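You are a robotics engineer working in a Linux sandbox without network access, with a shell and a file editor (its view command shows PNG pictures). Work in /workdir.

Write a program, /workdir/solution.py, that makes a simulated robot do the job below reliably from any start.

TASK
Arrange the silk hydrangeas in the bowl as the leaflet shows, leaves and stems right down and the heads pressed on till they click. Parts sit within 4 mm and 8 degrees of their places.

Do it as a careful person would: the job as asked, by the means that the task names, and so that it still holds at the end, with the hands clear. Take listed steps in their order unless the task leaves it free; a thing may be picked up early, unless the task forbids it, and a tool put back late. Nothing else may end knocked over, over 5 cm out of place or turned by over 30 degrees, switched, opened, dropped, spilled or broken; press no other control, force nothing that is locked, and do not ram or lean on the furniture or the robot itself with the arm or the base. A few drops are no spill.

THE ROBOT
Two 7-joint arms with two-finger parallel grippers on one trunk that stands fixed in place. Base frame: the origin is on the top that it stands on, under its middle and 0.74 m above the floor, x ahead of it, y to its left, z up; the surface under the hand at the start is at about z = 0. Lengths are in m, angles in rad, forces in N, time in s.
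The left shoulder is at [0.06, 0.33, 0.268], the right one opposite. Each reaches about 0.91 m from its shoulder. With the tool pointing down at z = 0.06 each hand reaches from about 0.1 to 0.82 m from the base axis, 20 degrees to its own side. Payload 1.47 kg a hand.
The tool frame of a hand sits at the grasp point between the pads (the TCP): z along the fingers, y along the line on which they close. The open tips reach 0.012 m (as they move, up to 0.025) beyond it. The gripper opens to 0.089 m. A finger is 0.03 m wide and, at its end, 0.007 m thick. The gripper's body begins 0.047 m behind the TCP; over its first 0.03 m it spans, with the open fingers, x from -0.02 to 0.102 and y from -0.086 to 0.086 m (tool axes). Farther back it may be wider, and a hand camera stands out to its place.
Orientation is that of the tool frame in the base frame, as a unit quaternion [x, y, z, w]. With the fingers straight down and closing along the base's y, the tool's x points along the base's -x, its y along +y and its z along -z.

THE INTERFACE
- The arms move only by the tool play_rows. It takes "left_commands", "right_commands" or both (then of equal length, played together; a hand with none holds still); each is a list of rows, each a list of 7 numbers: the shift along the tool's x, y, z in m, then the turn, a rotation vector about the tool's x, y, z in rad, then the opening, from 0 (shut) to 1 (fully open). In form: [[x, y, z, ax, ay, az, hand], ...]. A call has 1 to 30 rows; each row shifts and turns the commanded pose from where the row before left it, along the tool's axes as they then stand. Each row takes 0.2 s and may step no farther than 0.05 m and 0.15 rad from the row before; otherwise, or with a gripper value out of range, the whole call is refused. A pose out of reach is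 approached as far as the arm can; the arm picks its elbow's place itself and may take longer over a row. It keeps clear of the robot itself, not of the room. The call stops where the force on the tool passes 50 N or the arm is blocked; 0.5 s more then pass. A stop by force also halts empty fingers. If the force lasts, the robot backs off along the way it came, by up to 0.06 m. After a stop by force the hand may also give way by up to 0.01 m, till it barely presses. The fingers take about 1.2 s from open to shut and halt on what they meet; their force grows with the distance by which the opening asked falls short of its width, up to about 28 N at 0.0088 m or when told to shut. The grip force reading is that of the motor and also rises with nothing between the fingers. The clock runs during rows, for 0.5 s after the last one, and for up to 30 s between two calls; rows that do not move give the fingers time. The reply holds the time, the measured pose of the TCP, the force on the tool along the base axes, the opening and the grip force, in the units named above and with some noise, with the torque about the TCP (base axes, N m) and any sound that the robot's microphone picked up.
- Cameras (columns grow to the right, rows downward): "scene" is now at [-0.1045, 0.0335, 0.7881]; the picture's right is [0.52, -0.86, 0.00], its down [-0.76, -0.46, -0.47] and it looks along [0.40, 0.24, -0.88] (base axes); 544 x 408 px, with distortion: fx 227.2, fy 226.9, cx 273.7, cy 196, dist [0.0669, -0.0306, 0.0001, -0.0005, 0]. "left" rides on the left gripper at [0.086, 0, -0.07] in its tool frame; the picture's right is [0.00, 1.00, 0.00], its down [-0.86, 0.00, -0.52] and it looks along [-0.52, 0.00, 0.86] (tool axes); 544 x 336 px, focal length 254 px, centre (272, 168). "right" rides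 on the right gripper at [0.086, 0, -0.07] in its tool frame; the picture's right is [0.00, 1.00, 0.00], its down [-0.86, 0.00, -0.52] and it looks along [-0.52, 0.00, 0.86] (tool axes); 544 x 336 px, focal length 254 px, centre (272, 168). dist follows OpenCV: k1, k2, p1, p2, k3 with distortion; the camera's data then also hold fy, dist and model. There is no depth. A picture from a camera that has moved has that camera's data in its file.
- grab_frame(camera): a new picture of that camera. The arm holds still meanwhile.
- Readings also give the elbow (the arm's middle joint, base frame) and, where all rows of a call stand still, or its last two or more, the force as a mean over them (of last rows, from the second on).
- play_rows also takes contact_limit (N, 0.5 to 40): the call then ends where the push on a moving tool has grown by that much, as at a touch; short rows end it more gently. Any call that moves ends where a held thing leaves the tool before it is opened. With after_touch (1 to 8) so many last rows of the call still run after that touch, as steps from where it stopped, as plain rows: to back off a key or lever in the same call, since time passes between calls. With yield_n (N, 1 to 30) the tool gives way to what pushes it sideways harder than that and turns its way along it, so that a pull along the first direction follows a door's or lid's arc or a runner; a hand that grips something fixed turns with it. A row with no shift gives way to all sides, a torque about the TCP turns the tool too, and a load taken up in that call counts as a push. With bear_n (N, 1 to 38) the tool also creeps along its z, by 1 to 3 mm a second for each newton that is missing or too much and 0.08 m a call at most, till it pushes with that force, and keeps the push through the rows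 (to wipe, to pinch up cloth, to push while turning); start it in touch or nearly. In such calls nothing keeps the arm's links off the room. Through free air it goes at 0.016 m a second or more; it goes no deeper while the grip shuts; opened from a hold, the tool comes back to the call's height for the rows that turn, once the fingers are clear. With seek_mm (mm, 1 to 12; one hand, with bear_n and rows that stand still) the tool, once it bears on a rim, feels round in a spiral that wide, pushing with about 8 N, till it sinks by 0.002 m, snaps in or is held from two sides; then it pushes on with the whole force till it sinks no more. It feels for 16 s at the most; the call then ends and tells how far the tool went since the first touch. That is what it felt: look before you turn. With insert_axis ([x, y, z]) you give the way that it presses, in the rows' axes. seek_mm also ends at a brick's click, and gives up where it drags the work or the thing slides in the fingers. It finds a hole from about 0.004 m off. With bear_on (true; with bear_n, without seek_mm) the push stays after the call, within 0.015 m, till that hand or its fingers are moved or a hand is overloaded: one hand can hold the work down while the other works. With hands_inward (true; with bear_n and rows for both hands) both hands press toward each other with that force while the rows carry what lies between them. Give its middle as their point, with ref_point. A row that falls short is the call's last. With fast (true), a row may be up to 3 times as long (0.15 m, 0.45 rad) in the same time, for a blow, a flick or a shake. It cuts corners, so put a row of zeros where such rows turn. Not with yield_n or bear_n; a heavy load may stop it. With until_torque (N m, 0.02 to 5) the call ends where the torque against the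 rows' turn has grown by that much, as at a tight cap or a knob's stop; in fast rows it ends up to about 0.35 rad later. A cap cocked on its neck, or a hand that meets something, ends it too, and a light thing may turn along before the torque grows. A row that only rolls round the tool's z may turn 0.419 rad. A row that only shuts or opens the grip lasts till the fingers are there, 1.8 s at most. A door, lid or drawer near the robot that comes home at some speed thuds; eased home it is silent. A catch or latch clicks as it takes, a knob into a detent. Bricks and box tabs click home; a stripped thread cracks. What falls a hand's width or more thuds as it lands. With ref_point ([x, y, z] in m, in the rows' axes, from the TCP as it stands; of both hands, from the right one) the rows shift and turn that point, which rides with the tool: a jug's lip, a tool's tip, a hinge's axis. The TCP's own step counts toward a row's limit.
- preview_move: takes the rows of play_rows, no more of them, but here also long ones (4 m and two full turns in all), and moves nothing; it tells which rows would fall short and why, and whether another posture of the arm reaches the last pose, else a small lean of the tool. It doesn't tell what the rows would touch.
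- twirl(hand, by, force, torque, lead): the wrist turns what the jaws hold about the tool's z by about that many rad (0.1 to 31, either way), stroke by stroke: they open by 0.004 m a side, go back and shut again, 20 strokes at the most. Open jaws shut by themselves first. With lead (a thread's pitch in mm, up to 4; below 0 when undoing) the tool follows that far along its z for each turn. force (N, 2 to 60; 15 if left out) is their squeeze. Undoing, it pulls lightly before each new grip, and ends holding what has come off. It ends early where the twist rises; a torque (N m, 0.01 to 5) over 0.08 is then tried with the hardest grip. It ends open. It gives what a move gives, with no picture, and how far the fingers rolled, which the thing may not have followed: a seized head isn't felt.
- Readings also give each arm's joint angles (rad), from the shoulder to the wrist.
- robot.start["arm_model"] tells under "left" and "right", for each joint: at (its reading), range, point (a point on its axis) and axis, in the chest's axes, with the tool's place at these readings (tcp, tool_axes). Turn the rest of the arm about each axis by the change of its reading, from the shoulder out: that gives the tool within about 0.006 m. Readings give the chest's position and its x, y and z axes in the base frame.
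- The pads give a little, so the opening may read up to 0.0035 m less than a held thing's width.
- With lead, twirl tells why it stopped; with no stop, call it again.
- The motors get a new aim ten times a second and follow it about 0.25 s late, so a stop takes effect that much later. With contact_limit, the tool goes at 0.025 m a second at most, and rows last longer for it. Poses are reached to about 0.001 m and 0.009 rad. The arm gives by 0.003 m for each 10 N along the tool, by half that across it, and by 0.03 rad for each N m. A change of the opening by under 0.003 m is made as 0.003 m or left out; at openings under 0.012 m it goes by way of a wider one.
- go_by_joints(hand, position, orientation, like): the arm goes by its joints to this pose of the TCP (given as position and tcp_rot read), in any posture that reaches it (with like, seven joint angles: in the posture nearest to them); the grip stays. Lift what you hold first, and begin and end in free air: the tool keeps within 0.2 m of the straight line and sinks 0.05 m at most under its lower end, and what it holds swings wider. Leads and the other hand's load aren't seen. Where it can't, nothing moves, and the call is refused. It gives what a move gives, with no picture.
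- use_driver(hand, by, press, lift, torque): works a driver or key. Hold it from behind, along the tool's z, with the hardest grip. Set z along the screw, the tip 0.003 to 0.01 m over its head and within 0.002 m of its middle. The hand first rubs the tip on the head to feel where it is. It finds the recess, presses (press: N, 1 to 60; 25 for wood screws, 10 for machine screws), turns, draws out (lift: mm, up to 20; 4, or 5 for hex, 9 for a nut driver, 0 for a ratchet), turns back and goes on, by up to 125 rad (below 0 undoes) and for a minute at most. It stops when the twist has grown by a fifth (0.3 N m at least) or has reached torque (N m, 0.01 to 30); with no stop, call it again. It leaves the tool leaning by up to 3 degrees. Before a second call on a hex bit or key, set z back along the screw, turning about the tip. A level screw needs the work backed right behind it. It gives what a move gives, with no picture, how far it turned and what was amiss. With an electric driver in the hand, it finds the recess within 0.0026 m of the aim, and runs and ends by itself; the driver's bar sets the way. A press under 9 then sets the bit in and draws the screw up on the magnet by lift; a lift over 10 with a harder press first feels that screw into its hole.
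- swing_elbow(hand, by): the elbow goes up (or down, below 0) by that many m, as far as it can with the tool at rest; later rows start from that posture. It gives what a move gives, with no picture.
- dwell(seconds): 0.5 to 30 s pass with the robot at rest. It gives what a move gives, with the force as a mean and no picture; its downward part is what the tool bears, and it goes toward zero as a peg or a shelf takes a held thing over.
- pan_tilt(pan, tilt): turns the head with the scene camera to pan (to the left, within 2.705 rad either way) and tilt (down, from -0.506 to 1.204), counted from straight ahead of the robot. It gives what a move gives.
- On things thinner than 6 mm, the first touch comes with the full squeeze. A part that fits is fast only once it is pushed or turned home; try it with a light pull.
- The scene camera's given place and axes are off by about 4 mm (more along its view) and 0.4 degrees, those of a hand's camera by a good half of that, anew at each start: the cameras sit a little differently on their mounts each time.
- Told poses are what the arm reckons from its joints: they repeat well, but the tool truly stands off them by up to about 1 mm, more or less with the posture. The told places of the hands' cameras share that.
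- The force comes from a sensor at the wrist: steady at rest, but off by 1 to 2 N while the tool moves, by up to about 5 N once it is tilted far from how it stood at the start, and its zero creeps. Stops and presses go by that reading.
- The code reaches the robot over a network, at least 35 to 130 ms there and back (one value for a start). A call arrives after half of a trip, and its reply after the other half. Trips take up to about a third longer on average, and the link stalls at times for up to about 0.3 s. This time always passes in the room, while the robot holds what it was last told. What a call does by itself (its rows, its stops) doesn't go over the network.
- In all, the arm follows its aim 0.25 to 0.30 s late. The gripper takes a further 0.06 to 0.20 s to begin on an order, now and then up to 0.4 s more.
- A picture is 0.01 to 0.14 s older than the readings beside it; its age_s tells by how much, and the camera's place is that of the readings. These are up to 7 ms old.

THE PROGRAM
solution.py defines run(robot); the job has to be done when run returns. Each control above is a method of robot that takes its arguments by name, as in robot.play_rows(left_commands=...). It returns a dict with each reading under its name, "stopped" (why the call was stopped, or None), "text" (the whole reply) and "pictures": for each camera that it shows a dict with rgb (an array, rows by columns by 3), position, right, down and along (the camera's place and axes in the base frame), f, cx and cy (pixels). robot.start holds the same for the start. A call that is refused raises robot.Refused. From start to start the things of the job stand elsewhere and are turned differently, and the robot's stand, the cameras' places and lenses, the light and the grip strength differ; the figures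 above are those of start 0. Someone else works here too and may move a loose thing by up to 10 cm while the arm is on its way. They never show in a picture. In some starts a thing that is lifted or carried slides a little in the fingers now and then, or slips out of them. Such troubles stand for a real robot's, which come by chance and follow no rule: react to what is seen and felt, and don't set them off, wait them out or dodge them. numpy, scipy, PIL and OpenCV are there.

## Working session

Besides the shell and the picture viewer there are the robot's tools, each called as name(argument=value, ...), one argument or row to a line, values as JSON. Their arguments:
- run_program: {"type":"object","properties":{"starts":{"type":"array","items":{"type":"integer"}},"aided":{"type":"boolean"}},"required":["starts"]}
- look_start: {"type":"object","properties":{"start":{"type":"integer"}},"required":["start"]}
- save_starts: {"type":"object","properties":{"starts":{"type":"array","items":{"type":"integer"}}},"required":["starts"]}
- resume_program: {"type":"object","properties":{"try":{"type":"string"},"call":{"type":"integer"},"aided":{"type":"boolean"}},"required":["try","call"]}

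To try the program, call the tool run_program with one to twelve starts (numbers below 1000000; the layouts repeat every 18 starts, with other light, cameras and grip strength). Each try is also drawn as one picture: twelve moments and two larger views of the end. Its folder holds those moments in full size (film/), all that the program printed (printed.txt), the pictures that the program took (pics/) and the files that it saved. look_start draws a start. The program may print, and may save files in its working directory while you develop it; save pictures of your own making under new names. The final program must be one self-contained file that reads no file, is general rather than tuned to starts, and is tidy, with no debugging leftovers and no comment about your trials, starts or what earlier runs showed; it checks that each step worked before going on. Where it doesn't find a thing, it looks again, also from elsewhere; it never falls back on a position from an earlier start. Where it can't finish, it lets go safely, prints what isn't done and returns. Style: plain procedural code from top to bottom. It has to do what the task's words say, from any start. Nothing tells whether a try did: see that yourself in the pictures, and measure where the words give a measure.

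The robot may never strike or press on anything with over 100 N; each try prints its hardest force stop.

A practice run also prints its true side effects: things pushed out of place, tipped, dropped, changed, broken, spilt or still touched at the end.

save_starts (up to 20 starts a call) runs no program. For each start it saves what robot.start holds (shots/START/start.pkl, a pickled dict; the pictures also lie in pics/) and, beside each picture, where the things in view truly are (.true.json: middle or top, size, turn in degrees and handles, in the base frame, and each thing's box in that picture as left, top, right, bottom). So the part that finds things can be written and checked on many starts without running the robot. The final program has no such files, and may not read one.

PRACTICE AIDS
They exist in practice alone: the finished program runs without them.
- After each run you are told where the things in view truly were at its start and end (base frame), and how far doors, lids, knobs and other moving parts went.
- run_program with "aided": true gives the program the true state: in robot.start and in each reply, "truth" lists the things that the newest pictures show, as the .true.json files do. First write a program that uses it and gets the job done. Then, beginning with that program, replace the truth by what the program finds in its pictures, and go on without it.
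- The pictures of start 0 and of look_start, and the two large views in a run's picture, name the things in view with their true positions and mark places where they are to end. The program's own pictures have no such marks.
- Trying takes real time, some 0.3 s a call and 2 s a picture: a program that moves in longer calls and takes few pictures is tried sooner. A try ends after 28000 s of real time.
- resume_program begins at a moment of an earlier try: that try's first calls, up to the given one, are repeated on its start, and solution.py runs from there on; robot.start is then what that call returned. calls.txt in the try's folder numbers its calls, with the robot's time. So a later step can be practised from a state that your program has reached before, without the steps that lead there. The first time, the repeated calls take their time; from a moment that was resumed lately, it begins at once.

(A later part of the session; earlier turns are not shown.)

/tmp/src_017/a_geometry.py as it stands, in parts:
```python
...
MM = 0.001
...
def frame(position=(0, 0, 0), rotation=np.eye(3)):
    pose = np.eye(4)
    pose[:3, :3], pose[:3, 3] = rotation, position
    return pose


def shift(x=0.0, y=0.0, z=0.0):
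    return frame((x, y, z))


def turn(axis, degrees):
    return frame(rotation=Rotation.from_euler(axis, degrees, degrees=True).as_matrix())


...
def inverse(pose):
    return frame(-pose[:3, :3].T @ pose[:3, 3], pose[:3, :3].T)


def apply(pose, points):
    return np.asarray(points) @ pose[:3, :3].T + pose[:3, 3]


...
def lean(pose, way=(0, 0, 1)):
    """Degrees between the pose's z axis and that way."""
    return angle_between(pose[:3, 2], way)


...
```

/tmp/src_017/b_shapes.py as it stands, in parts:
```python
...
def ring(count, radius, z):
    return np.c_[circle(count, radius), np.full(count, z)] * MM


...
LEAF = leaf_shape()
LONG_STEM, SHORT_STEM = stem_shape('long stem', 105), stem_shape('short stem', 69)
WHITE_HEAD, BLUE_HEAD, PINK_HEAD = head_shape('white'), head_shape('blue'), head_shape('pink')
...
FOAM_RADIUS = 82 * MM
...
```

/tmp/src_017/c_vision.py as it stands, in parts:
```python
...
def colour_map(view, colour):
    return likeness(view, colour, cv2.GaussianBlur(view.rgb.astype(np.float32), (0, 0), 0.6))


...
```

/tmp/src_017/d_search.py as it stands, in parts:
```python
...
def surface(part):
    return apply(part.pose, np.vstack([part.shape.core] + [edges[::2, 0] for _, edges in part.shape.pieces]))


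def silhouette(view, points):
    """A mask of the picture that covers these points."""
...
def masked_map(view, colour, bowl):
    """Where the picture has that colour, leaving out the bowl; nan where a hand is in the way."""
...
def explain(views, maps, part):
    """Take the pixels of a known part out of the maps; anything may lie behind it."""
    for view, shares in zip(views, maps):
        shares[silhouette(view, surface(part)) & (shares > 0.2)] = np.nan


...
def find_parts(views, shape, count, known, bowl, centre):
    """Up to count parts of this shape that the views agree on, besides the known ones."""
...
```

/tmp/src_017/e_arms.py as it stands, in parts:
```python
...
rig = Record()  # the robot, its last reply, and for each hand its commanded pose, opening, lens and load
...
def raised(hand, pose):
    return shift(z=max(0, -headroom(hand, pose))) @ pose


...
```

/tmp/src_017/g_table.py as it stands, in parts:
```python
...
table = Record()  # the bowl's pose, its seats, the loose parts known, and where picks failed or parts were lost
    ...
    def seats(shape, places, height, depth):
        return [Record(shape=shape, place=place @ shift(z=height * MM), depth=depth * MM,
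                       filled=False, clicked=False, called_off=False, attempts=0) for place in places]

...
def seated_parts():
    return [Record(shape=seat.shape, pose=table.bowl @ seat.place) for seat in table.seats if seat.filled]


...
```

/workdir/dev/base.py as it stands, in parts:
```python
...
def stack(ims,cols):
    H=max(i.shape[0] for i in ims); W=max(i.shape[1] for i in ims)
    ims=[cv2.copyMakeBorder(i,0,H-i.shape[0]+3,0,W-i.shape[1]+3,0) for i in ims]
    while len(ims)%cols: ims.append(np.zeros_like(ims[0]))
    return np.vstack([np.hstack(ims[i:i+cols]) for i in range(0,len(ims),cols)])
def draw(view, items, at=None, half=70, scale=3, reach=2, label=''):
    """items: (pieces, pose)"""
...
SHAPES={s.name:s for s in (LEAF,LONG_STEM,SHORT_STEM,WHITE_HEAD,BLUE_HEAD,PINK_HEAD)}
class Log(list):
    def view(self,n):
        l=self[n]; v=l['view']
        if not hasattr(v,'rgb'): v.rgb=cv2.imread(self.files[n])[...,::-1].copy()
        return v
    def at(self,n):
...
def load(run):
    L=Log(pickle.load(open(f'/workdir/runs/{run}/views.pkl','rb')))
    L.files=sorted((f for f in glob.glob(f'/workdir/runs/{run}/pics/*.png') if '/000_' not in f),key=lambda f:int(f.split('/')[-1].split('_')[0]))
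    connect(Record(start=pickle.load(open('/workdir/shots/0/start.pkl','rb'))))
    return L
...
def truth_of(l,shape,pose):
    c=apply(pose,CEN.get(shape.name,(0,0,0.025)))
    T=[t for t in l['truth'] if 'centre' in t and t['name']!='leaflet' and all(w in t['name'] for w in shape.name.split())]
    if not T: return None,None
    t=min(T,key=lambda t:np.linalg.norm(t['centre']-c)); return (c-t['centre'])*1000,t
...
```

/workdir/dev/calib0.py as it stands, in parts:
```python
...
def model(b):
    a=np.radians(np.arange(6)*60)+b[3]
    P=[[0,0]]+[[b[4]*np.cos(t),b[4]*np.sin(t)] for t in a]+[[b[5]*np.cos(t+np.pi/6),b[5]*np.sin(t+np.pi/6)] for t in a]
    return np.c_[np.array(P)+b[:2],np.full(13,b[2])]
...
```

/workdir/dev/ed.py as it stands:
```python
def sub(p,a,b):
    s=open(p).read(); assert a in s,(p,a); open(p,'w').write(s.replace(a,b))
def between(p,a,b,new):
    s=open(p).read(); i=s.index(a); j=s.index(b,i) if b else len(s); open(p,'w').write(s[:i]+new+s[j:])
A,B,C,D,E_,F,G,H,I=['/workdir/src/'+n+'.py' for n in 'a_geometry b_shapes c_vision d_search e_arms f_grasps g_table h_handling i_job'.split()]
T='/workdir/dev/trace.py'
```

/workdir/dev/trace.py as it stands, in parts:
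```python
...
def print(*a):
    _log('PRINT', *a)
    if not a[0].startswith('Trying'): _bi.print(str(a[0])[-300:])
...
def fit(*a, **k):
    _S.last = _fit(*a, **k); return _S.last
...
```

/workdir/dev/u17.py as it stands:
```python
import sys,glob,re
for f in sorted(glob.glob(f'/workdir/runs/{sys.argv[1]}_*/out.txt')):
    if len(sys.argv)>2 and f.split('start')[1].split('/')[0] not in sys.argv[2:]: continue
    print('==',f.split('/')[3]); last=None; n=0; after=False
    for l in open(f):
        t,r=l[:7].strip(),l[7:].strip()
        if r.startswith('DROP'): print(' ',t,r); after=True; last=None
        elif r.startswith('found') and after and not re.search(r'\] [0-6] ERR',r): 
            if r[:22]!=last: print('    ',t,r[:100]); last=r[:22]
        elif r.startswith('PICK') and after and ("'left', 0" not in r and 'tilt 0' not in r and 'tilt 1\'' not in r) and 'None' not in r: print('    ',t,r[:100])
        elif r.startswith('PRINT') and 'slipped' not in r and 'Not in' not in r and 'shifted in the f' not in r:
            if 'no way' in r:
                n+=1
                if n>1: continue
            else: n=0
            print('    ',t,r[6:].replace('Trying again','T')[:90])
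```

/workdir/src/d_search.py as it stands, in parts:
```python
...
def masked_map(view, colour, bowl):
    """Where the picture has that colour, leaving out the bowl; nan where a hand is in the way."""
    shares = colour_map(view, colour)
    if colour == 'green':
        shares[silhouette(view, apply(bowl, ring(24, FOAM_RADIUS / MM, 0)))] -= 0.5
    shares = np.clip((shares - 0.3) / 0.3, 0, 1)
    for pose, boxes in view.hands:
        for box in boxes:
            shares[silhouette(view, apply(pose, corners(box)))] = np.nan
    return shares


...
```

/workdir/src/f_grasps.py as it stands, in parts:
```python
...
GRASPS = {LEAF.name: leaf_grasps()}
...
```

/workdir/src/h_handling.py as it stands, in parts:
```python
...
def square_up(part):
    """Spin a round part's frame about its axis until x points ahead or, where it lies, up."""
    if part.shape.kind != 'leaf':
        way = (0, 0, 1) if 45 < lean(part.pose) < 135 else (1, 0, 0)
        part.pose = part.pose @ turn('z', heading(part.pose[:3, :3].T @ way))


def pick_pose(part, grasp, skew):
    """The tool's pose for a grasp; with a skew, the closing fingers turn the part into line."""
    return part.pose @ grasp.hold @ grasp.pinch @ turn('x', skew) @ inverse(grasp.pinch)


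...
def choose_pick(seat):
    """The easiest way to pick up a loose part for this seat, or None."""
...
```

```bash
cd /workdir; python3 dev/u17.py 018 92 93 | cut -c1-130 | awk '!s[substr($0,12,30)]++' | head -30; awk '$1>100 && $1<233' runs/018_start74/out.txt | grep -v refit | cut -c1-170; cat dev/u7.py; cat dev/base.py
```

```text
== 018_start92
  124.2 DROP leaf 2 1.0 [297.4 355.8 252.5]
     137.8 found leaf 0.74 [348.3 397.   20.5] 175 ERR [ 0.  -0.1 -1.9] tilt 174.7/174
     211.3 PICK leaf ('left', 1, 0, [377.0, 32.0, 51.0], 'tilt 7')
     243.5 T: there is no way to take the leaf.
     256.5 found leaf 0.61 [349.3 396.7  20.2] 179 ERR [-0.  -0.  -1.7] tilt 179.2/179
     256.5 found blue head 0.78 [241.9 584.5  46.6] 0 no truth
     267.4 found leaf 0.60 [349.1 396.8  20.5] 179 ERR [-0.2  0.1 -1.5] tilt 178.9/179
     302.8 found leaf 0.82 [348.3 397.3  20.5] 179 ERR [-1.   0.6 -1.5] tilt 179.2/179
     302.8 found white head 0.83 [321.4 664.   47.7] 0 no truth
     322.0 found leaf 0.61 [349.3 396.6  20.2] 179 ERR [-0.1 -0.1 -1.8] tilt 179.1/179
     351.1 found leaf 0.84 [348.9 397.   20.3] 179 ERR [-0.4  0.3 -1.7] tilt 179.0/179
     380.4 found leaf 0.86 [348.6 397.1  20.3] 179 ERR [-0.8  0.5 -1.7] tilt 178.6/179
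     411.4 found leaf 0.84 [348.9 397.1  20.6] 179 ERR [-0.5  0.3 -1.3] tilt 179.2/179
     421.8 found leaf 0.61 [348.9 396.8  20.6] 179 ERR [-0.5  0.  -1.3] tilt 179.3/179
     459.4 found leaf 0.85 [348.7 397.1  20.4] 179 ERR [-0.8  0.3 -1.6] tilt 178.6/179
     500.6 found leaf 0.59 [349.2 396.7  19.9] 179 ERR [-0.1 -0.1 -2. ] tilt 179.4/179
     509.2 found leaf 0.62 [348.9 396.7  20.2] 179 ERR [-0.4  0.  -1.8] tilt 179.1/179
     536.7 found leaf 0.84 [348.8 397.   20.2] 179 ERR [-0.5  0.3 -1.8] tilt 179.0/179
     575.6 found leaf 0.86 [348.9 397.2  20.6] 179 ERR [-0.5  0.7 -1.4] tilt 178.7/179
     586.0 found leaf 0.61 [349.1 396.6  20.7] 179 ERR [-0.2 -0.2 -1.3] tilt 179.3/179
     586.0 Giving up: there were too many failed attempts.
== 018_start93
  193.4 DROP leaf 4 1.0 [356.3 321.9 252.8]
     206.8 found leaf 0.60 [395.7 345.8  61. ] 56 ERR [-0.  -0.2 -1.8] tilt 55.7/56
     206.8 found blue head 0.79 [242.8 504.3  46.3] 0 no truth
     206.8 found white head 0.76 [323.4 503.2  46.7] 0 no truth
     206.8 PICK leaf ('left', 1, 0, [378.0, 32.0, 51.0], 'tilt 6')
     253.9 T: the leaf stopped 20 mm above its seat.
     295.2 T: the leaf stopped 5 mm above its seat.
 100.8    found leaf 0.64 [227.7 199.3  20.3] 177 ERR [ 0.7  0.3 -1.8] tilt 177.3/177
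 100.8 PICK leaf ('left', 1, 0, [377.0, 32.0, 51.0], 'tilt 6')
 113.4    close left True 10.8 28.3 [-0.3 -0.4  0. ]
 123.0    hold inspect v25 3 0.56 [-0.1 -0.  -1.  -0.2 -1.1 -0.4] ERR [ 0.3  0.8 -1.9] tilt 1.3/1
 123.0   put_in [-62.0, -36.0, -20.0] yaw -150
 125.0    hold put_in v27 2 0.69 [-0.5  0.2  2.   0.2  0.8 -0.3] ERR [ 1.   0.1 -0.6] tilt 0.9/1
 125.0 PRINT Trying again: the leaf shifted in the fingers.
 134.3    hold inspect v30 3 0.57 [ 0.4 -0.2  0.  -0.3 -0.3 -0.4] ERR [ 0.3  0.3 -1. ] tilt 0.4/1
 134.3   put_in [-62.0, -36.0, -20.0] yaw -149
 139.4    sink 5 high 16.4 False [-0.1 -0.5] [-0.3 -0.4  0.2] True
 157.8    ease high -0.9 [-5.5 -2.7] tilt 2.5 [-3.2  2.3 10. ] ['the left tool went since the first touch: [-0.0057, -0.002, -0.0003]']
 157.8    release [-3.2  2.3 10. ]
 160.8    seat leaf False v32 0.38 [ 1.7 -0.5  0.2  1.6  0.1  0.3] ERR [8.4 2.1 0.9] tilt 0.0/3
 160.8 survey [235.1 252.6  53. ] view 33 cpu 14
 175.8    found leaf 0.66 [192.7 230.6  86.9] 3 ERR [ 1.1  0.7 -1.4] tilt 2.7/3
 175.8 PICK leaf ('left', 1, 0, [377.0, -32.0, 51.0], 'tilt 7')
 189.5    close left True 11.2 27.4 [-0.1 -1.2  0. ]
 199.6    hold inspect v40 3 0.57 [-0.3 -0.2  1.  -0.4  0.2 -0.3] ERR [ 0.3  0.4 -0.7] tilt 0.5/1
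 199.6   put_in [-62.0, -36.0, -20.0] yaw -150
 199.6    BOWL? v40 0.26 [-1.6 -0.4  0.   0.   0.   0.2]
 212.4 foam 0.7010409832000732 [168. 484.  92.]
 212.4    seat leaf True v42 0.85 [-0.4 -0.1 -0.2 -0.1  2.2  0.1] ERR [ 0.7 -0.2  0.9] tilt 0.0/3
 212.4 CHECK_BOWL v43 [291.9 284.9  73. ] -1.54 [([0.292, 0.285, 0.046], -92.0)]
 212.4 PRINT Trying again: the bowl had moved.
 217.7 foam 0.6987035274505615 [168. 484.  92.]
 217.7    seat leaf True v44 0.85 [-0.4  0.2 -0.3  0.7  2.  -0.4] ERR [ 0.7 -0.2  0.9] tilt 0.0/3
 217.7 CHECK_BOWL v45 [291.9 284.9  73. ] -1.54 []
 229.1    hold inspect v47 3 0.57 [-0.2  0.  -0.1 -0.   0.3 -0.4] ERR [ 0.9  0.7 -1. ] tilt 0.2/1
 229.1   put_in [-62.0, -36.0, -20.0] yaw -151
 231.0   play travel left False {} [ 0.5  1.4 -9.8 -0.4  0.   0. ] [-2.8  1.6 19.6] []
 231.8   play travel left False {} [-1.1 -2.   9.3  0.1  0.  -0.1] [ 0.4 -0.1  0.4] []
 231.8 PRINT Trying again: the left hand met something on its way.
exec(open('/workdir/dev/base.py').read())
ims=[]
for a in sys.argv[1:]:
    run,ns=a.split(':'); L=load(run); ns=[int(x) for x in ns.split(',')]
    v=L.at(ns[-1]); h=holder(); p=rig.load[h]; views=[L.view(n) for n in ns]
    hold,s=fit_hold(h,views); seen=rig.lens[h].offset@tool(h)@inverse(hold)
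    print(a,s,dd(inverse(p.grasp.hold),inverse(hold)))
    for w,n in zip(views,ns):
        k=L[n]['hand']==h
        ims.append(draw(w,[(p.shape.pieces,seen)],apply(seen,p.shape.middle),half=90 if k else 45,scale=2 if k else 4,label=str(n)))
cv2.imwrite('/workdir/dev/v.png',stack(ims,5))
import pickle, sys, time, glob
for f in sorted(glob.glob('/workdir/src/[a-z]_*.py')): exec(compile(open(f).read(), f, 'exec'))
np.set_printoptions(precision=1, suppress=True, linewidth=170)
def stack(ims,cols):
    H=max(i.shape[0] for i in ims); W=max(i.shape[1] for i in ims)
    ims=[cv2.copyMakeBorder(i,0,H-i.shape[0]+3,0,W-i.shape[1]+3,0) for i in ims]
    while len(ims)%cols: ims.append(np.zeros_like(ims[0]))
    return np.vstack([np.hstack(ims[i:i+cols]) for i in range(0,len(ims),cols)])
def draw(view, items, at=None, half=70, scale=3, reach=2, label=''):
    """items: (pieces, pose)"""
    if at is None: M=np.array([[-scale,0,scale*543],[0,-scale,scale*335]],float); size=(int(544*scale),int(336*scale))
    else:
        c=project(view,np.array(at)); M=np.array([[-scale,0,scale*(c[0]+half)],[0,-scale,scale*(c[1]+half)]],float); size=(int(2*half*scale),)*2
    im=cv2.warpAffine(view.rgb[...,::-1].copy(),M,size,flags=cv2.INTER_CUBIC)
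    for pieces,pose in items:
      for colour,edges in pieces:
        pts,out,pix,found=find_edges(view,colour,edges,pose,reach)
        for a,b,f in zip(project(view,apply(pose,pts)),pix,found):
            a=M@np.r_[a,1]; b=M@np.r_[b,1]
            cv2.circle(im,tuple(np.round(a).astype(int)),1 if scale>1.6 else 0,(0,255,255) if f and np.hypot(*(a-b))<1.2*scale else (0,0,255),-1)
    cv2.putText(im,label,(2,14),0,0.5,(255,255,0))
    return im
def old(run):
    L=pickle.load(open(f'/workdir/runs/{run}/log.pkl','rb'))
    connect(Record(start=pickle.load(open('/workdir/shots/0/start.pkl','rb'))))
    L=[l for l in L if l['cam']!='scene']
    for l in L: rig.reply=l['read']; l['view']=view_of(l['pic'],l['cam'])
    V=[l['view'] for l in L if l['tag']=='bowl']
    bowl,m=find_foam(V[:2])
    for v in (V[0],V[-1]): balance_colours(v,bowl)
    bowl=turn_to_holes(V,bowl)
    bowl,s=calibrate(V,bowl)
    return L,bowl,(m,s)
SHAPES={s.name:s for s in (LEAF,LONG_STEM,SHORT_STEM,WHITE_HEAD,BLUE_HEAD,PINK_HEAD)}
class Log(list):
    def view(self,n):
        l=self[n]; v=l['view']
        if not hasattr(v,'rgb'): v.rgb=cv2.imread(self.files[n])[...,::-1].copy()
        return v
    def at(self,n):
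        l=self[n]; rig.reply=l['reply']; table.bowl=l['bowl']
        for m in self: rig.lens[m['hand']]=m['view'].lens
        rig.load={'left':None,'right':None}
        if l['load']:
            h,name,hold,g=l['load']; rig.load[h]=Record(shape=SHAPES[name],hold=hold,grasp=g)
        table.loose=[Record(shape=SHAPES[a],pose=p) for a,p in l['loose']]
        table.seats=sum(leaflet_stages(),[]); table.lost_at=[]
        for s in table.seats: s.filled=any(a==s.shape.name and np.allclose(pl,s.place) for a,pl,p in l['seated'])
        pass; table.failed_picks=[]
        return self.view(n)
def load(run):
    L=Log(pickle.load(open(f'/workdir/runs/{run}/views.pkl','rb')))
    L.files=sorted((f for f in glob.glob(f'/workdir/runs/{run}/pics/*.png') if '/000_' not in f),key=lambda f:int(f.split('/')[-1].split('_')[0]))
    connect(Record(start=pickle.load(open('/workdir/shots/0/start.pkl','rb'))))
    return L
CEN={'leaf': (0.0447, 0, 0.0219), 'long stem': (0, 0, 0.0525), 'short stem': (0, 0, 0.0345)}
def truth_of(l,shape,pose):
    c=apply(pose,CEN.get(shape.name,(0,0,0.025)))
    T=[t for t in l['truth'] if 'centre' in t and t['name']!='leaflet' and all(w in t['name'] for w in shape.name.split())]
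    if not T: return None,None
    t=min(T,key=lambda t:np.linalg.norm(t['centre']-c)); return (c-t['centre'])*1000,t
def dd(a,b):
    s=untwist(inverse(a)@b); return np.r_[s[:3]*1000,np.degrees(s[3:])]
```

```bash
cd /workdir; grep -n "survey" runs/018_start77/out.txt | sed -n 3,5p; grep "survey" runs/018_start93/out.txt | sed -n 2,3p; awk '$1>238 && $1<290' runs/018_start73/out.txt | cut -c1-170; awk '$1>206 && $1<330' runs/018_start93/out.txt | grep -v refit | cut -c1-150; cat dev/u12.py
```

```text
115: 360.5 survey [357.4 290.6 262.6] view 74 cpu 19
134: 422.4 survey [319.2 322.3 263.6] view 87 cpu 24
169: 529.8 survey [357.1 -32.   73.3] view 113 cpu 29
 196.1 survey [356.3 321.8 252.7] view 40 cpu 12
 403.1 survey [395.7 345.8  61. ] view 79 cpu 21
 240.6    seat leaf True v50 0.88 [-0.2 -0.9 -0.1 -0.4  2.4  0.1] ERR [-1.1  0.2  1.7] tilt 0.0/3
 240.6 PICK leaf ('left', 1, 0, [284.0, 127.0, 48.0], 'tilt 28')
 248.8    refit pick_up v51 1 0.72 [-0.7 -0.3  0.5 -0.3  0.1 -0.2] ERR [ 0.5 -0.6 -0.1] tilt 36.4/36
 248.8    refit pick_up v51 5 0.77 [-0.2 -0.1  0.1 -0.1  0.  -0. ] ERR [ 0.2 -0.6 -0.7] tilt 36.2/36
 255.8    close left True 12.4 27.7 [-3.6 -6.4 -0.6]
 263.2    hold inspect v53 2 0.28 [ 26.9  -1.1  18.9  -1.6 -59.9  -0.9] no truth
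 266.5    hold inspect v55 3 0.20 [ 11.2   0.    3.3   0.  -25.9  -0. ] no truth
 271.2    hold inspect v57 4 0.18 [ 11.3   0.2   3.3   0.6 -28.3  -0.3] no truth
 271.2 SET_DOWN left
 284.7   play set_down left False {'contact_limit': 4} [ 10.2  -7.4 -23.3   0.1  -0.1  -0.1] [ 1.7 -0.1  0.1] []
 287.5 PRINT Trying again: the leaf in the left hand could not be made out.
 287.5 survey [284.2 127.1  48. ] view 58 cpu 17
 206.8    found leaf 0.60 [395.7 345.8  61. ] 56 ERR [-0.  -0.2 -1.8] tilt 55.7/56
 206.8    found blue head 0.79 [242.8 504.3  46.3] 0 no truth
 206.8    found white head 0.76 [323.4 503.2  46.7] 0 no truth
 206.8 PICK leaf ('left', 1, 0, [378.0, 32.0, 51.0], 'tilt 6')
 220.7    close left True 10.8 27.9 [ 0.1  0.1 -0.2]
 233.2    hold inspect v47 3 0.59 [-0.7  0.2  0.   0.3 -0.4  0.3] ERR [-0.6 -0.8 -1.5] tilt 0.5/0
 233.2   put_in [62.0, 36.0, -20.0] yaw 30
 235.2    hold put_in v49 2 0.55 [ 0.  -0.2  1.1 -0.4  0.1 -0.2] ERR [-0.2 -0.6 -0.3] tilt 0.3/1
 238.2    sink 5 high 28.5 False [-0.5 -0.6] [-0.3 -0.2 -0.2] True
 241.8    ease high 20.4 [-3.1 -1.2] tilt 0.4 [-0.2  0.  -0.3] []
 253.9 foam 0.6742798089981079 [300. 288.  68.]
 253.9    seat leaf True v51 0.85 [-0.6 -0.1 -0.2  0.2  2.3 -0.3] ERR [ 1.6 -0.6  1. ] tilt 0.0/3
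 253.9    seat leaf True v51 0.82 [-0.7  0.4 -0.1 -0.1  2.7  0.2] ERR [1.5 1.  1. ] tilt 0.0/3
 253.9    seat leaf True v51 0.84 [ 0.  -0.9 -0.1 -0.6  1.9  0.2] ERR [ 0.5 -1.5  1. ] tilt 0.0/3
 253.9    seat leaf True v51 0.75 [-0.1  0.4 -0.1  0.4  1.9  0.2] ERR [0.3 0.7 1. ] tilt 0.0/3
 253.9 CHECK_BOWL v52 [297.4 288.1  73.1] -0.06 []
 253.9 PRINT Trying again: the leaf stopped 20 mm above its seat.
 266.1    hold inspect v54 3 0.64 [-0.1 -0.   1.  -0.   0.7  0.2] ERR [-1.  -0.  -1.1] tilt 0.8/1
 266.1   put_in [62.0, 36.0, -20.0] yaw 30
 268.1    hold put_in v56 2 0.55 [-0.1 -0.1  0.3 -0.3  0.  -0.2] ERR [-0.  -0.6 -0. ] tilt 0.4/0
 270.3    sink 5 high 23.5 False [0.2 0.3] [-1.1 -0.7  0.5] True
 282.3    ease high 5.4 [-1.3  0.5] tilt 2.7 [-0.3 -0.5  0.9] ['the left tool went since the first touch: [-0.0014, 0.0008, -0.0171]', 'stopped in row
 295.2 foam 0.674370527267456 [164. 488.  88.]
 295.2    seat leaf True v58 0.87 [-0.6 -0.  -0.3  0.3  2.5 -0.1] ERR [ 1.6 -0.6  1. ] tilt 0.0/3
 295.2    seat leaf True v58 0.82 [-0.4  0.4 -0.4 -0.3  2.5  0.1] ERR [1.5 1.  1. ] tilt 0.0/3
 295.2    seat leaf True v58 0.82 [-0.  -0.7 -0.4 -0.6  2.   0. ] ERR [ 0.5 -1.5  1. ] tilt 0.0/3
 295.2    seat leaf True v58 0.77 [ 0.   0.4 -0.3  0.5  1.9  0.4] ERR [0.3 0.7 1. ] tilt 0.0/3
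 295.2 CHECK_BOWL v59 [297.4 288.1  73.1] -0.06 []
 295.2 PRINT Trying again: the leaf stopped 5 mm above its seat.
 307.3    hold inspect v61 3 0.63 [-0.9 -0.1  0.3 -0.1  1.7  0.5] ERR [-0.6 -0.3 -1.2] tilt 1.8/2
 307.3   put_in [62.0, 36.0, -20.0] yaw 29
 310.1    hold put_in v63 2 0.46 [ 0.6  0.1 -1.9  0.1 -2.2  0.2] ERR [-1.3 -0.5 -0.7] tilt 2.4/0
 310.1 PRINT Trying again: the leaf shifted in the fingers.
 322.0 foam 0.677966296672821 [164. 488.  88.]
 322.0    seat leaf True v65 0.86 [-0.5 -0.  -0.3  0.5  2.2 -0.3] ERR [ 1.6 -0.6  1. ] tilt 0.0/3
 322.0    seat leaf True v65 0.82 [-0.7  0.3 -0.2 -0.3  2.6  0.2] ERR [1.5 1.  1. ] tilt 0.0/3
 322.0    seat leaf True v65 0.84 [ 0.  -0.8 -0.2 -0.5  1.9 -0. ] ERR [ 0.5 -1.5  1. ] tilt 0.0/3
 322.0    seat leaf True v65 0.76 [ 0.1  0.5 -0.2  0.3  1.9  0.2] ERR [0.3 0.7 1. ] tilt 0.0/3
 322.0 CHECK_BOWL v66 [297.4 288.1  73.1] -0.06 []
exec(open('/workdir/dev/base.py').read())
L=load(sys.argv[1]); ims=[]
v=L.at(int(sys.argv[2])); p=table.loose[int(sys.argv[3])] if len(table.loose) else None
print([(q.shape.name,(apply(q.pose,q.shape.middle)*1000).round()) for q in table.loose]); print(p.pose)
for n in map(int,sys.argv[4].split(',')):
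    ims.append(draw(L.view(n),[(p.shape.pieces,p.pose)],apply(p.pose,p.shape.middle),half=65,scale=3,label=str(n)))
cv2.imwrite('/workdir/dev/v.png',stack(ims,4))
```

```bash
cd /workdir; cat > dev/u18.py <<'EOF'
# run:n,n,n@x,y,z[,half]  crops round a point
exec(open('/workdir/dev/base.py').read())
ims=[]
for a in sys.argv[1:]:
    run,r=a.split(':'); ns,p=r.split('@'); L=load(run); p=[float(x) for x in p.split(',')]; half=int(p[3]) if len(p)>3 else 80
    for n in map(int,ns.split(',')):
        v=L.at(n); ims.append(draw(v,[],np.array(p[:3])*MM,half=half,scale=160/half,label=run[4:]+' '+str(n)))
cv2.imwrite('/workdir/dev/v.png',stack(ims,4))
EOF
python3 dev/u18.py 018_start77:87,88,89,90@320,290,75 018_start93:40,41@380,330,70 018_start73:51,52@300,125,60 018_start92:30,31,32,33@345,390,40 2>&1 | tail -3
```

```text
(no output)
```

View /workdir/dev/v.png

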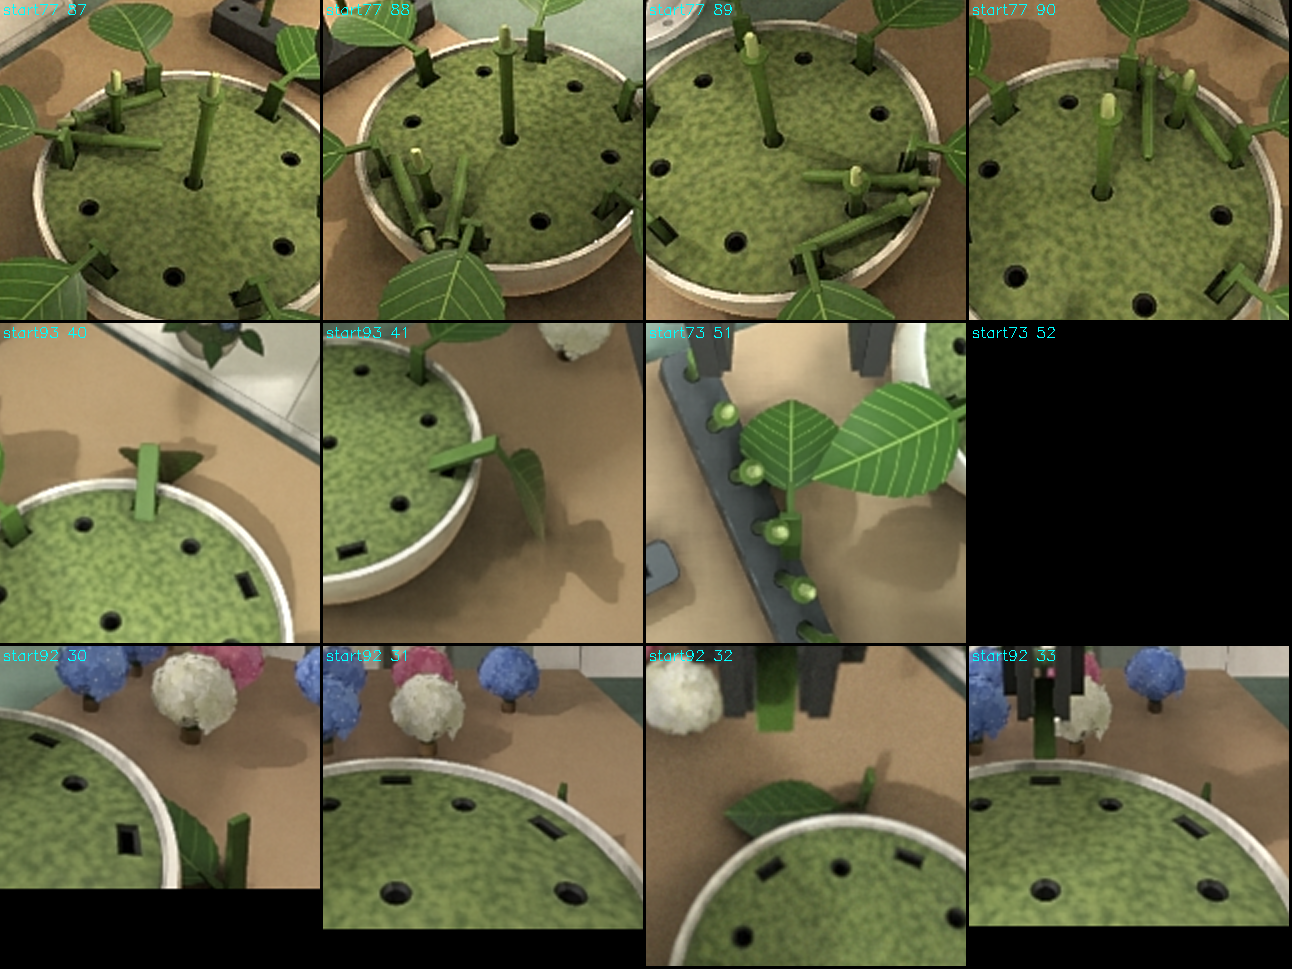

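```bash
cd /workdir; cat > dev/u19.py <<'EOF'
exec(open('/workdir/dev/base.py').read())
L=load('018_start77'); ims=[]
def crop(v,m):
    w=Record(**vars(v)); w.rgb=np.repeat(np.clip(np.nan_to_num(m,nan=0.3)*255,0,255).astype(np.uint8)[...,None],3,2)
    return draw(w,[],np.array([.32,.29,.075]),half=80,scale=2)
rows=[[],[],[]]
for n in (87,88,89,90):
    v=L.at(n); g=colour_map(v,'green'); m=masked_map(v,'green',table.bowl)
    for p in seated_parts(): explain([v],[m],p)
    rgb=cv2.GaussianBlur(v.rgb.astype(np.float32),(0,0),0.6)
    rows[0].append(crop(v,g/1.3)); rows[1].append(crop(v,m)); rows[2].append(crop(v,(np.log((rgb[...,1]+4)/(rgb[...,0]+4)))*2))
cv2.imwrite('/workdir/dev/v.png',stack(sum(rows,[]),4))
print([t for t in L[88]['truth'] if 'stem' in t['name']])
EOF
python3 dev/u19.py | cut -c1-1200
```

```text
[{'name': 'long stem', 'centre': [0.297, 0.288, 0.099], 'size': [0.012, 0.011, 0.105], 'yaw': -90.0, 'tilt': 0, 'foot_top_z': [0.046, 0.151]}, {'name': 'short stem', 'centre': [0.353, 0.303, 0.079], 'size': [0.012, 0.011, 0.069], 'yaw': 129.0, 'tilt': 88, 'foot_top_z': [0.072, 0.086]}, {'name': 'short stem', 'centre': [0.357, 0.287, 0.081], 'size': [0.012, 0.011, 0.069], 'yaw': -150.0, 'tilt': 2, 'foot_top_z': [0.046, 0.115]}, {'name': 'short stem', 'centre': [0.282, 0.098, 0.052], 'size': [0.012, 0.011, 0.069], 'yaw': -90.0, 'tilt': 0, 'foot_top_z': [0.017, 0.086]}, {'name': 'short stem', 'centre': [0.312, 0.098, 0.052], 'size': [0.012, 0.011, 0.069], 'yaw': -90.0, 'tilt': 0, 'foot_top_z': [0.017, 0.086]}, {'name': 'short stem', 'centre': [0.366, 0.283, 0.079], 'size': [0.012, 0.011, 0.069], 'yaw': -29.0, 'tilt': 88, 'foot_top_z': [0.07, 0.088]}, {'name': 'short stem', 'centre': [0.372, 0.098, 0.052], 'size': [0.012, 0.011, 0.069], 'yaw': -90.0, 'tilt': 0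, 'foot_top_z': [0.017, 0.086]}]
```

View /workdir/dev/v.png

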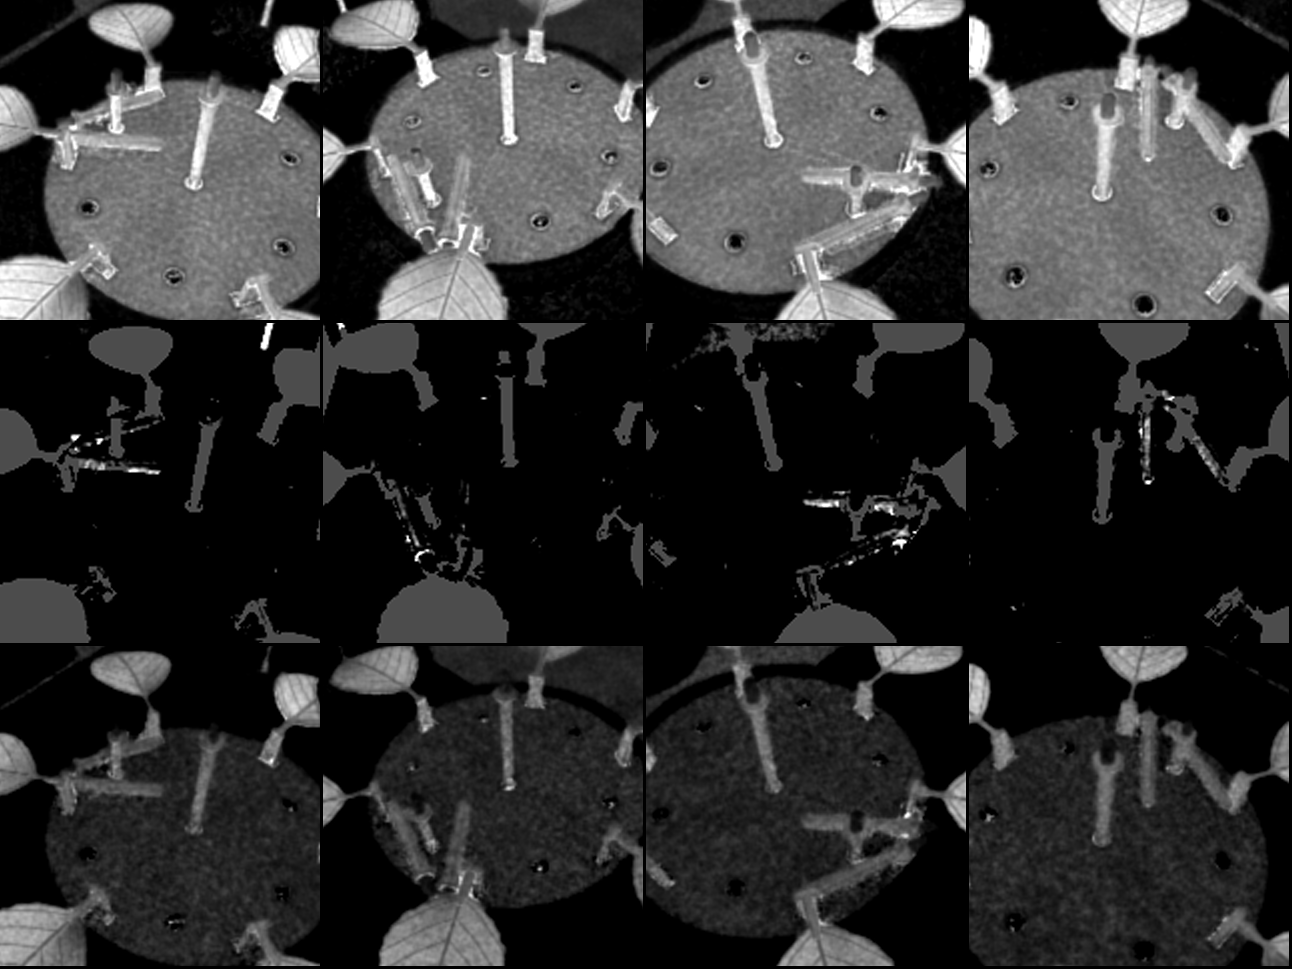

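```bash
cd /workdir; awk '$1>754 && $1<764' runs/018_start91/out.txt | cut -c1-230; cat > dev/u20.py <<'EOF'
exec(open('/workdir/dev/base.py').read())
L=load('018_start91'); m=rig.model['left']; print([np.round(np.linalg.norm(np.array(p)-m['tcp']),3) for p in m['point']])
rows=[]
for f in glob.glob('/workdir/runs/01[78]_*/views.pkl'):
    for v in pickle.load(open(f,'rb')):
        t=v['view'].tool; rows.append((*apply(t,(0,0,-0.31))*1000,*t[:3,3]*1000,*apply(t,(0.11,0,-0.08))*1000,v['who'],f[14:25]))
seen=set()
for r in sorted(rows,key=lambda r:-r[0]):
    k=tuple(np.round(np.array(r[:3])/30))
    if k in seen: continue
    seen.add(k); print(np.round(r[:9]),r[9:])
    if len(seen)>9: break
n=[i for i,l in enumerate(L) if l['t']>750][0]; L.at(n); p=[q for q in table.loose if q.shape is BLUE_HEAD and q.pose[0,3]>0.41][0]; square_up(p)
g=GRASPS['blue head'][30]; rig.opening['left']=g.opening; t=pick_pose(p,g,0)@shift(z=-0.15); print(apply(raised('left',t),(0,0,-0.31))*1000)
print([t for t in L[5]['truth']+L[0]['truth'] if t['name']=='leaflet'])
EOF
python3 dev/u20.py; cat > dev/u21.py <<'EOF'
exec(open('/workdir/dev/base.py').read())
from collections import defaultdict
R=defaultdict(list)
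for run in ['017_start54','017_start55','017_start62','017_start65','017_start69','018_start79','018_start86','018_start75']:
    L=load(run)
    for line in open(f'/workdir/runs/{run}/out.txt'):
        if 'CHECK_BOWL' in line:
            n=int(line.split('CHECK_BOWL v')[1].split()[0]); ns=[k for k in range(n-3,n) if L[k]['who']=='look_round']
            L.at(ns[0]); views=[L.view(k) for k in ns]
            for i,seat in enumerate(table.seats[:13]):
                if len(seated_parts())>13: continue
                colour, edges = seat.shape.pieces[0]; goal=table.bowl@seat.place
                pose,s=fit([(colour, edges[edges[:, 0, 2] > seat.depth])], goal, views,[1.5]*3+[3]*3, goal @ shift(z=seat.depth))
                R[seat.shape.name,seat.filled,len(views)].append(round(s,2))
for k in sorted(R): print(k,len(R[k]),sorted(R[k])[:5],sorted(R[k])[-12:])
EOF
python3 dev/u21.py | sed 's/np.float64//g'
```

```text
 754.3    seat blue head True v159 0.73 [ 0.3  0.6  0.5 -0.   0.   0. ] no truth
 754.3 PICK blue head ('left', 30, 0, [431.0, 266.0, 36.0], 'tilt 46')
 762.0   swing left False [ 51.7   5.3 -18.7   3.   -4.2 -16. ] ['the left wrist leant on something, up to 35 N', 'hardest press of base, trunk or arm so far: 35 N', 'stopped (left hand): the arm was blocked (hand on something out
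 763.1   play travel left True {} [-0.5  0.5  0.7 -0.1  0.2 -0.1] [-0.9  0.5  0.6] ['hardest press of base, trunk or arm so far: 35 N']
 763.1 PRINT Trying again: the left hand met something on its way.
 763.1 PICK blue head ('left', 30, 0, [431.0, 266.0, 36.0], 'tilt 46')
[np.float64(0.39), np.float64(0.39), np.float64(0.543), np.float64(0.508), np.float64(0.258), np.float64(0.258), np.float64(0.15)]
[670. 276. 405. 580. 107. 161. 694.  89. 233.] ('pick_up', '017_start69')
[619. 163. 426. 484. -29. 224. 560.  79. 192.] ('inspect', '018_start86')
[ 617. -212.  427.  483.  -21.  223.  559. -129.  193.] ('inspect', '018_start10')
[ 578. -179.  428.  444.   12.  223.  520.  -97.  193.] ('inspect', '018_start88')
[573. -18. 447. 438. 173. 244. 514.  65. 213.] ('put_in', '017_start54')
[573. 165. 428. 438. -26. 224. 514.  82. 194.] ('inspect', '018_start88')
[564. 388. 289. 431. 108. 286. 561. 134. 317.] ('hand_over', '018_start79')
[563. 188. 426. 429.  -4. 223. 505. 105. 193.] ('inspect', '017_start62')
[562.  39. 427. 426. 229. 223. 503. 120. 193.] ('inspect', '018_start88')
[562. -36. 426. 427. 156. 223. 503.  48. 192.] ('inspect', '017_start54')
[776.3 264.4 436.7]
[]
('leaf', False, 3) 1 [(0.0)] [(0.0)]
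('leaf', True, 2) 36 [(0.71), (0.75), (0.76), (0.78), (0.78)] [(0.83), (0.84), (0.84), (0.84), (0.85), (0.86), (0.86), (0.86), (0.86), (0.87), (0.87), (0.87)]
('leaf', True, 3) 113 [(0.77), (0.78), (0.79), (0.79), (0.8)] [(0.87), (0.87), (0.87), (0.87), (0.87), (0.88), (0.88), (0.88), (0.88), (0.89), (0.89), (0.89)]
('long stem', False, 3) 9 [(0.02), (0.02), (0.02), (0.02), (0.02)] [(0.02), (0.02), (0.02), (0.02), (0.02), (0.04), (0.04), (0.04), (0.04)]
('long stem', True, 2) 6 [(0.49), (0.54), (0.54), (0.55), (0.56)] [(0.49), (0.54), (0.54), (0.55), (0.56), (0.57)]
('long stem', True, 3) 10 [(0.56), (0.56), (0.57), (0.57), (0.58)] [(0.56), (0.56), (0.57), (0.57), (0.58), (0.59), (0.6), (0.6), (0.61), (0.61)]
('short stem', False, 2) 25 [(0.0), (0.0), (0.0), (0.0), (0.0)] [(0.03), (0.03), (0.04), (0.05), (0.05), (0.06), (0.29), (0.29), (0.31), (0.32), (0.34), (0.39)]
('short stem', False, 3) 76 [(0.0), (0.0), (0.0), (0.0), (0.0)] [(0.06), (0.07), (0.07), (0.07), (0.08), (0.08), (0.09), (0.41), (0.43), (0.43), (0.47), (0.48)]
('short stem', True, 2) 11 [(0.3), (0.31), (0.32), (0.35), (0.36)] [(0.3), (0.31), (0.32), (0.35), (0.36), (0.36), (0.37), (0.39), (0.42), (0.42), (0.43)]
('short stem', True, 3) 38 [(0.34), (0.35), (0.35), (0.35), (0.36)] [(0.46), (0.46), (0.46), (0.47), (0.49), (0.49), (0.49), (0.49), (0.5), (0.51), (0.53), (0.53)]
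```

```bash
cd /workdir; cat > dev/mc.py <<'EOF'
exec(open('/workdir/dev/base.py').read())
L=load('018_start92'); L.at(30); UP=[p.pose for p in table.loose if lean(p.pose)>170][0]
L=load('018_start106'); L.at(25); SIDE45=[p.pose for p in table.loose if 40<lean(p.pose)<50][0]
L=load('017_start60'); L.at(20); SIDE90=[p.pose for p in table.loose if 70<lean(p.pose)<110]
table.bowl=shift(.297,.288,.073); table.loose=[]; table.failed_picks=[]
rig.opening={'left':0.027,'right':0.027}
def hits(part,margin):
    p=surface(part); q=apply(inverse(table.bowl),p); r=np.hypot(q[:,0],q[:,1])
    if q[:,2].min()<-0.01 and (r<np.interp(q[:,2],(-0.06,-0.045,-0.025,0.003),(0.05,0.07,0.086,0.088)))[q[:,2]<0.003].any(): return True
    s=[surface(x) for x in seated_parts()]
    return bool(s) and cKDTree(np.vstack(s)).query(p)[0].min()<margin
def sample(kind,rng):
    while True:
        a=rng.uniform(0,2*np.pi); way=np.array([np.cos(a),np.sin(a),0]); yaw=turn('z',rng.uniform(0,360))
        if kind.startswith('leaf'):
            k=rng.integers(6); shape=LEAF; base={'leafup':UP,'leaf45':SIDE45,'leaf90':SIDE90[0]}[kind]; r=rng.uniform(.09,.17)
            base=frame(-apply(base,shape.middle)*(1,1,0))@base
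        elif kind.startswith('stem'):
            k=7+rng.integers(6); shape=SHORT_STEM; foam=kind=='stemfoam'; r=np.sqrt(rng.uniform(0,1))*.06 if foam else rng.uniform(.07,.17)
            base=shift(z=.0777 if foam else .019)@turn('y',88)@shift(z=-.035)
        else:
            k=13+rng.integers(7); foam=kind=='headfoam'; r=np.sqrt(rng.uniform(0,1))*.065 if foam else rng.uniform(.09,.19); shape=table.seats[k].shape
            base=shift(z=.099 if foam else .039)@frame(rotation=Rotation.random(random_state=rng.integers(1e6)).as_matrix())@frame(-shape.middle)
        for i,s in enumerate(table.seats): s.filled=i<k
        part=Record(shape=shape,pose=frame(table.bowl[:3,3]*(1,1,0)+r*way)@yaw@base)
        if kind=='stemfoam' and np.hypot(*(surface(part)-table.bowl[:3,3])[:,:2].T).max()>.083: continue
        if not hits(part,0.002): table.loose=[part]; return table.seats[k],part,r,np.degrees(a),k
if __name__=='__main__':
  for kind in sys.argv[2:]:
    rng=np.random.default_rng(1); ok=0; t0=time.time(); fails=[]; worst=0; N=int(sys.argv[1]); info=[]
    for _ in range(N):
        seat,part,r,a,k=sample(kind,rng); t1=time.time(); o=choose_pick(seat); worst=max(worst,time.time()-t1)
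        if o: ok+=1; info.append('%s%.0f%s'%(o.hand[0],lean(pick_pose(part,o.grasp,o.skew),(0,0,-1)),'s%.0f'%(np.linalg.norm(o.slide)*1000) if np.any(getattr(o,'slide',0)) else ''))
        else: fails.append('%.0f/%.0f/%d'%(r*1000,a,k))
    print(kind,ok,'of',N,'worst %.1fs'%worst,'fails',*fails[:14],'| ok',*info[:16])
EOF
python3 dev/mc.py 30 leafup leaf45 leaf90 stemboard stemfoam headboard headfoam
```

```text
Traceback (most recent call last):
  File "/workdir/dev/mc.py", line 32, in <module>
    seat,part,r,a,k=sample(kind,rng); t1=time.time(); o=choose_pick(seat); worst=max(worst,time.time()-t1)
                    ~~~~~~^^^^^^^^^^
  File "/workdir/dev/mc.py", line 16, in sample
    k=rng.integers(6); shape=LEAF; base={'leafup':UP,'leaf45':SIDE45,'leaf90':SIDE90[0]}[kind]; r=rng.uniform(.09,.17)
                                                                              ~~~~~~^^^
IndexError: list index out of range
```

```bash
cd /workdir; grep -h "found leaf" runs/017_*/out.txt | awk '$0 !~ /\] [2-5] ERR/' | cut -c1-70 | head -14; sed -i "s/^L=load('017_start60').*/L=load('017_start58'); L.at(20); SIDE90=[p.pose for p in table.loose if lean(p.pose)>10]/" dev/mc.py; python3 dev/mc.py 30 leafup leaf45 leaf90 stemboard stemfoam headboard headfoam
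```

```text
  33.3    found leaf 0.92 [404.4  49.5  40.2] 12 ERR [-0.9 -0.5 -1.6] 
  33.3    found leaf 0.73 [ 244.5 -146.7   20.8] 74 ERR [-1.5  0.7 -1.
  29.0    found leaf 0.89 [486.2 -52.6  38. ] 16 ERR [ 0.1 -0.1  0.2] 
  31.6    found leaf 0.87 [482.3 -57.8  37.9] 16 ERR [ 0.3 -0.4  0. ] 
  31.6    found leaf 0.79 [483.8  66.4  30.3] 24 ERR [ 0.4 -0.7 -0.5] 
  29.8    found leaf 0.76 [482.4  16.6  30.2] 8 ERR [-0.2 -0.3 -0.4] t
  29.8    found leaf 0.64 [ 214.  -131.8   17.7] 48 ERR [ 0.6  0.7 -1.
 132.4    found leaf 0.82 [337.2  61.   32.1] 151 ERR [ 1.1  0.1 -1.1]
  30.2    found leaf 0.93 [476.4 -44.1  36.9] 16 ERR [-0.3 -0.5 -0.9] 
  29.8    found leaf 0.72 [478.2   3.3  29.4] 6 ERR [-2.  -0.  -1.1] t
  31.0    found leaf 0.70 [507.6   4.1  22.1] 57 ERR [-0.5  0.  -2.3] 
  28.3    found leaf 0.78 [ 250.2 -113.8   36.3] 17 ERR [-0.4  1.3 -1.
  30.2    found leaf 0.67 [495.   41.3  25.4] 38 ERR [-0.9 -0.7 -2.1] 
  31.0    found leaf 0.90 [485.1 -22.   36.8] 16 ERR [ 0.3  0.4 -1.1] 
leafup 23 of 30 worst 0.3s fails 131/213/2 102/184/5 105/295/4 142/99/5 144/212/5 111/64/3 124/137/3 | ok r5 l5 r12 r5 l5 l5 l5 r5 l5 r5 r5 l5 r5 r5 l5 r5
leaf45 22 of 30 worst 0.2s fails 122/109/5 131/213/2 102/184/5 107/259/5 103/299/4 145/135/4 124/137/3 143/135/4 | ok l47 l30 l37 l40 l23 l18 l37 l18 l23 l45 l45 l40 l47 l23 l46 r46
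leaf90 22 of 30 worst 0.3s fails 166/184/0 122/109/5 112/261/5 144/212/5 145/135/4 143/135/4 148/164/2 119/131/5 | ok l12 l28 l21 l6 l6 l6 l16 l6 l21 l6 l4 l6 l6 l21 l6 l16
stemboard 7 of 30 worst 0.4s fails 145/147/7 149/194/7 110/109/12 145/73/7 98/261/12 82/58/9 116/330/11 155/22/10 121/213/9 85/184/12 89/295/11 117/308/12 135/99/12 92/259/12 | ok r2 l2 l2 l2 l2 l2 l2
stemfoam 13 of 30 worst 0.5s fails 52/147/7 32/261/12 20/58/9 41/330/11 43/213/9 23/184/12 41/308/12 24/299/11 50/135/11 31/64/10 48/152/7 36/131/12 46/279/11 42/330/11 | ok l2 l2 l2 l2 r2 l2 l2 l2 l2 l2 l2 r2 r2
headboard 19 of 30 worst 1.1s fails 185/184/13 144/198/19 116/48/19 118/346/15 116/231/14 137/308/18 138/290/19 111/238/17 153/235/19 136/135/16 159/140/13 | ok l26 l26 l47 r17 r26 l35 l21 r41 r33 r37 l19 l49 l47 r6 r13 r42
headfoam 20 of 30 worst 1.2s fails 31/247/16 36/326/14 30/95/13 34/28/14 31/210/13 32/95/13 41/93/13 34/31/14 30/339/13 32/96/13 | ok l37 r13 l19 r44 l21 r10 r24 r16 r12 r35 l18 l45 l5 l10 r22 l26
```

```bash
cd /workdir; cat > /tmp/e.py <<'EOF'
exec(open('/workdir/dev/ed.py').read())
sub(D,'''        shares[silhouette(view, apply(bowl, ring(24, FOAM_RADIUS / MM, 0)))] -= 0.5
''','''        foam = silhouette(view, apply(bowl, ring(24, FOAM_RADIUS / MM, 0)))
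        shares[foam] = 3 * (shares[foam] - 0.57)
''')
sub(D,"leaving out the bowl;","leaving out the paler foam;")
EOF
python3 /tmp/e.py; cat > dev/u22.py <<'EOF'
# replay surveys: run firstview shape count
exec(open('/workdir/dev/base.py').read())
_r=refit
def refit(*a):
    r=_r(*a); S.append(r[1]); return r
for a in sys.argv[1:]:
    run,n,name,count=a.split(':'); L=load(run); n=int(n); L.at(n); ns=[k for k in range(n,n+4) if L[k]['who']=='look_round']; views=[L.view(k) for k in ns]; S=[]
    shape=SHAPES[name.replace('_',' ')]; t0=time.time()
    c=np.array([float(x) for x in [l for l in open(f'/workdir/runs/{run}/out.txt') if ' survey ' in l and f'view {n} ' in l][0].split('[')[1].split(']')[0].split()])*MM
    P=find_parts(views,shape,int(count),table.loose+seated_parts(),table.bowl,c)
    print(a,len(views),'%.1fs'%(time.time()-t0),[('%.2f'%p.support,(apply(p.pose,shape.middle)*1000).round().tolist(),round(lean(p.pose)),truth_of(L[ns[1]],shape,p.pose)[0]) for p in P],'supports',' '.join('%.2f'%s for s in S))
EOF
python3 dev/u22.py 018_start77:74:short_stem:1 018_start77:87:short_stem:2; grep -h " survey" runs/018_start79/out.txt | sed -n 3p;  grep -h " survey" runs/018_start86/out.txt | sed -n 7,8p
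```

```text
018_start77:74:short_stem:1 4 0.9s [('0.49', [370.0, 287.0, 73.0], 90, array([ 2.3, -3.4, -5.6]))] supports 0.24 0.30 0.26 0.36 0.31 0.29 0.33 0.37 0.24 0.25 0.28 0.31 0.49 0.32 0.35 0.40
018_start77:87:short_stem:2 4 0.9s [] supports 0.33 0.37 0.25 0.34 0.33 0.41 0.26 0.35 0.21 0.20 0.36 0.34 0.35 0.37 0.34 0.32 0.22 0.24 0.21 0.21
 402.4 survey [327.2 339.7 264. ] view 81 cpu 20
 554.8 survey [266.9 340.  263.8] view 115 cpu 36
 649.8 survey [341.9  97.9  60.2] view 134 cpu 40
```

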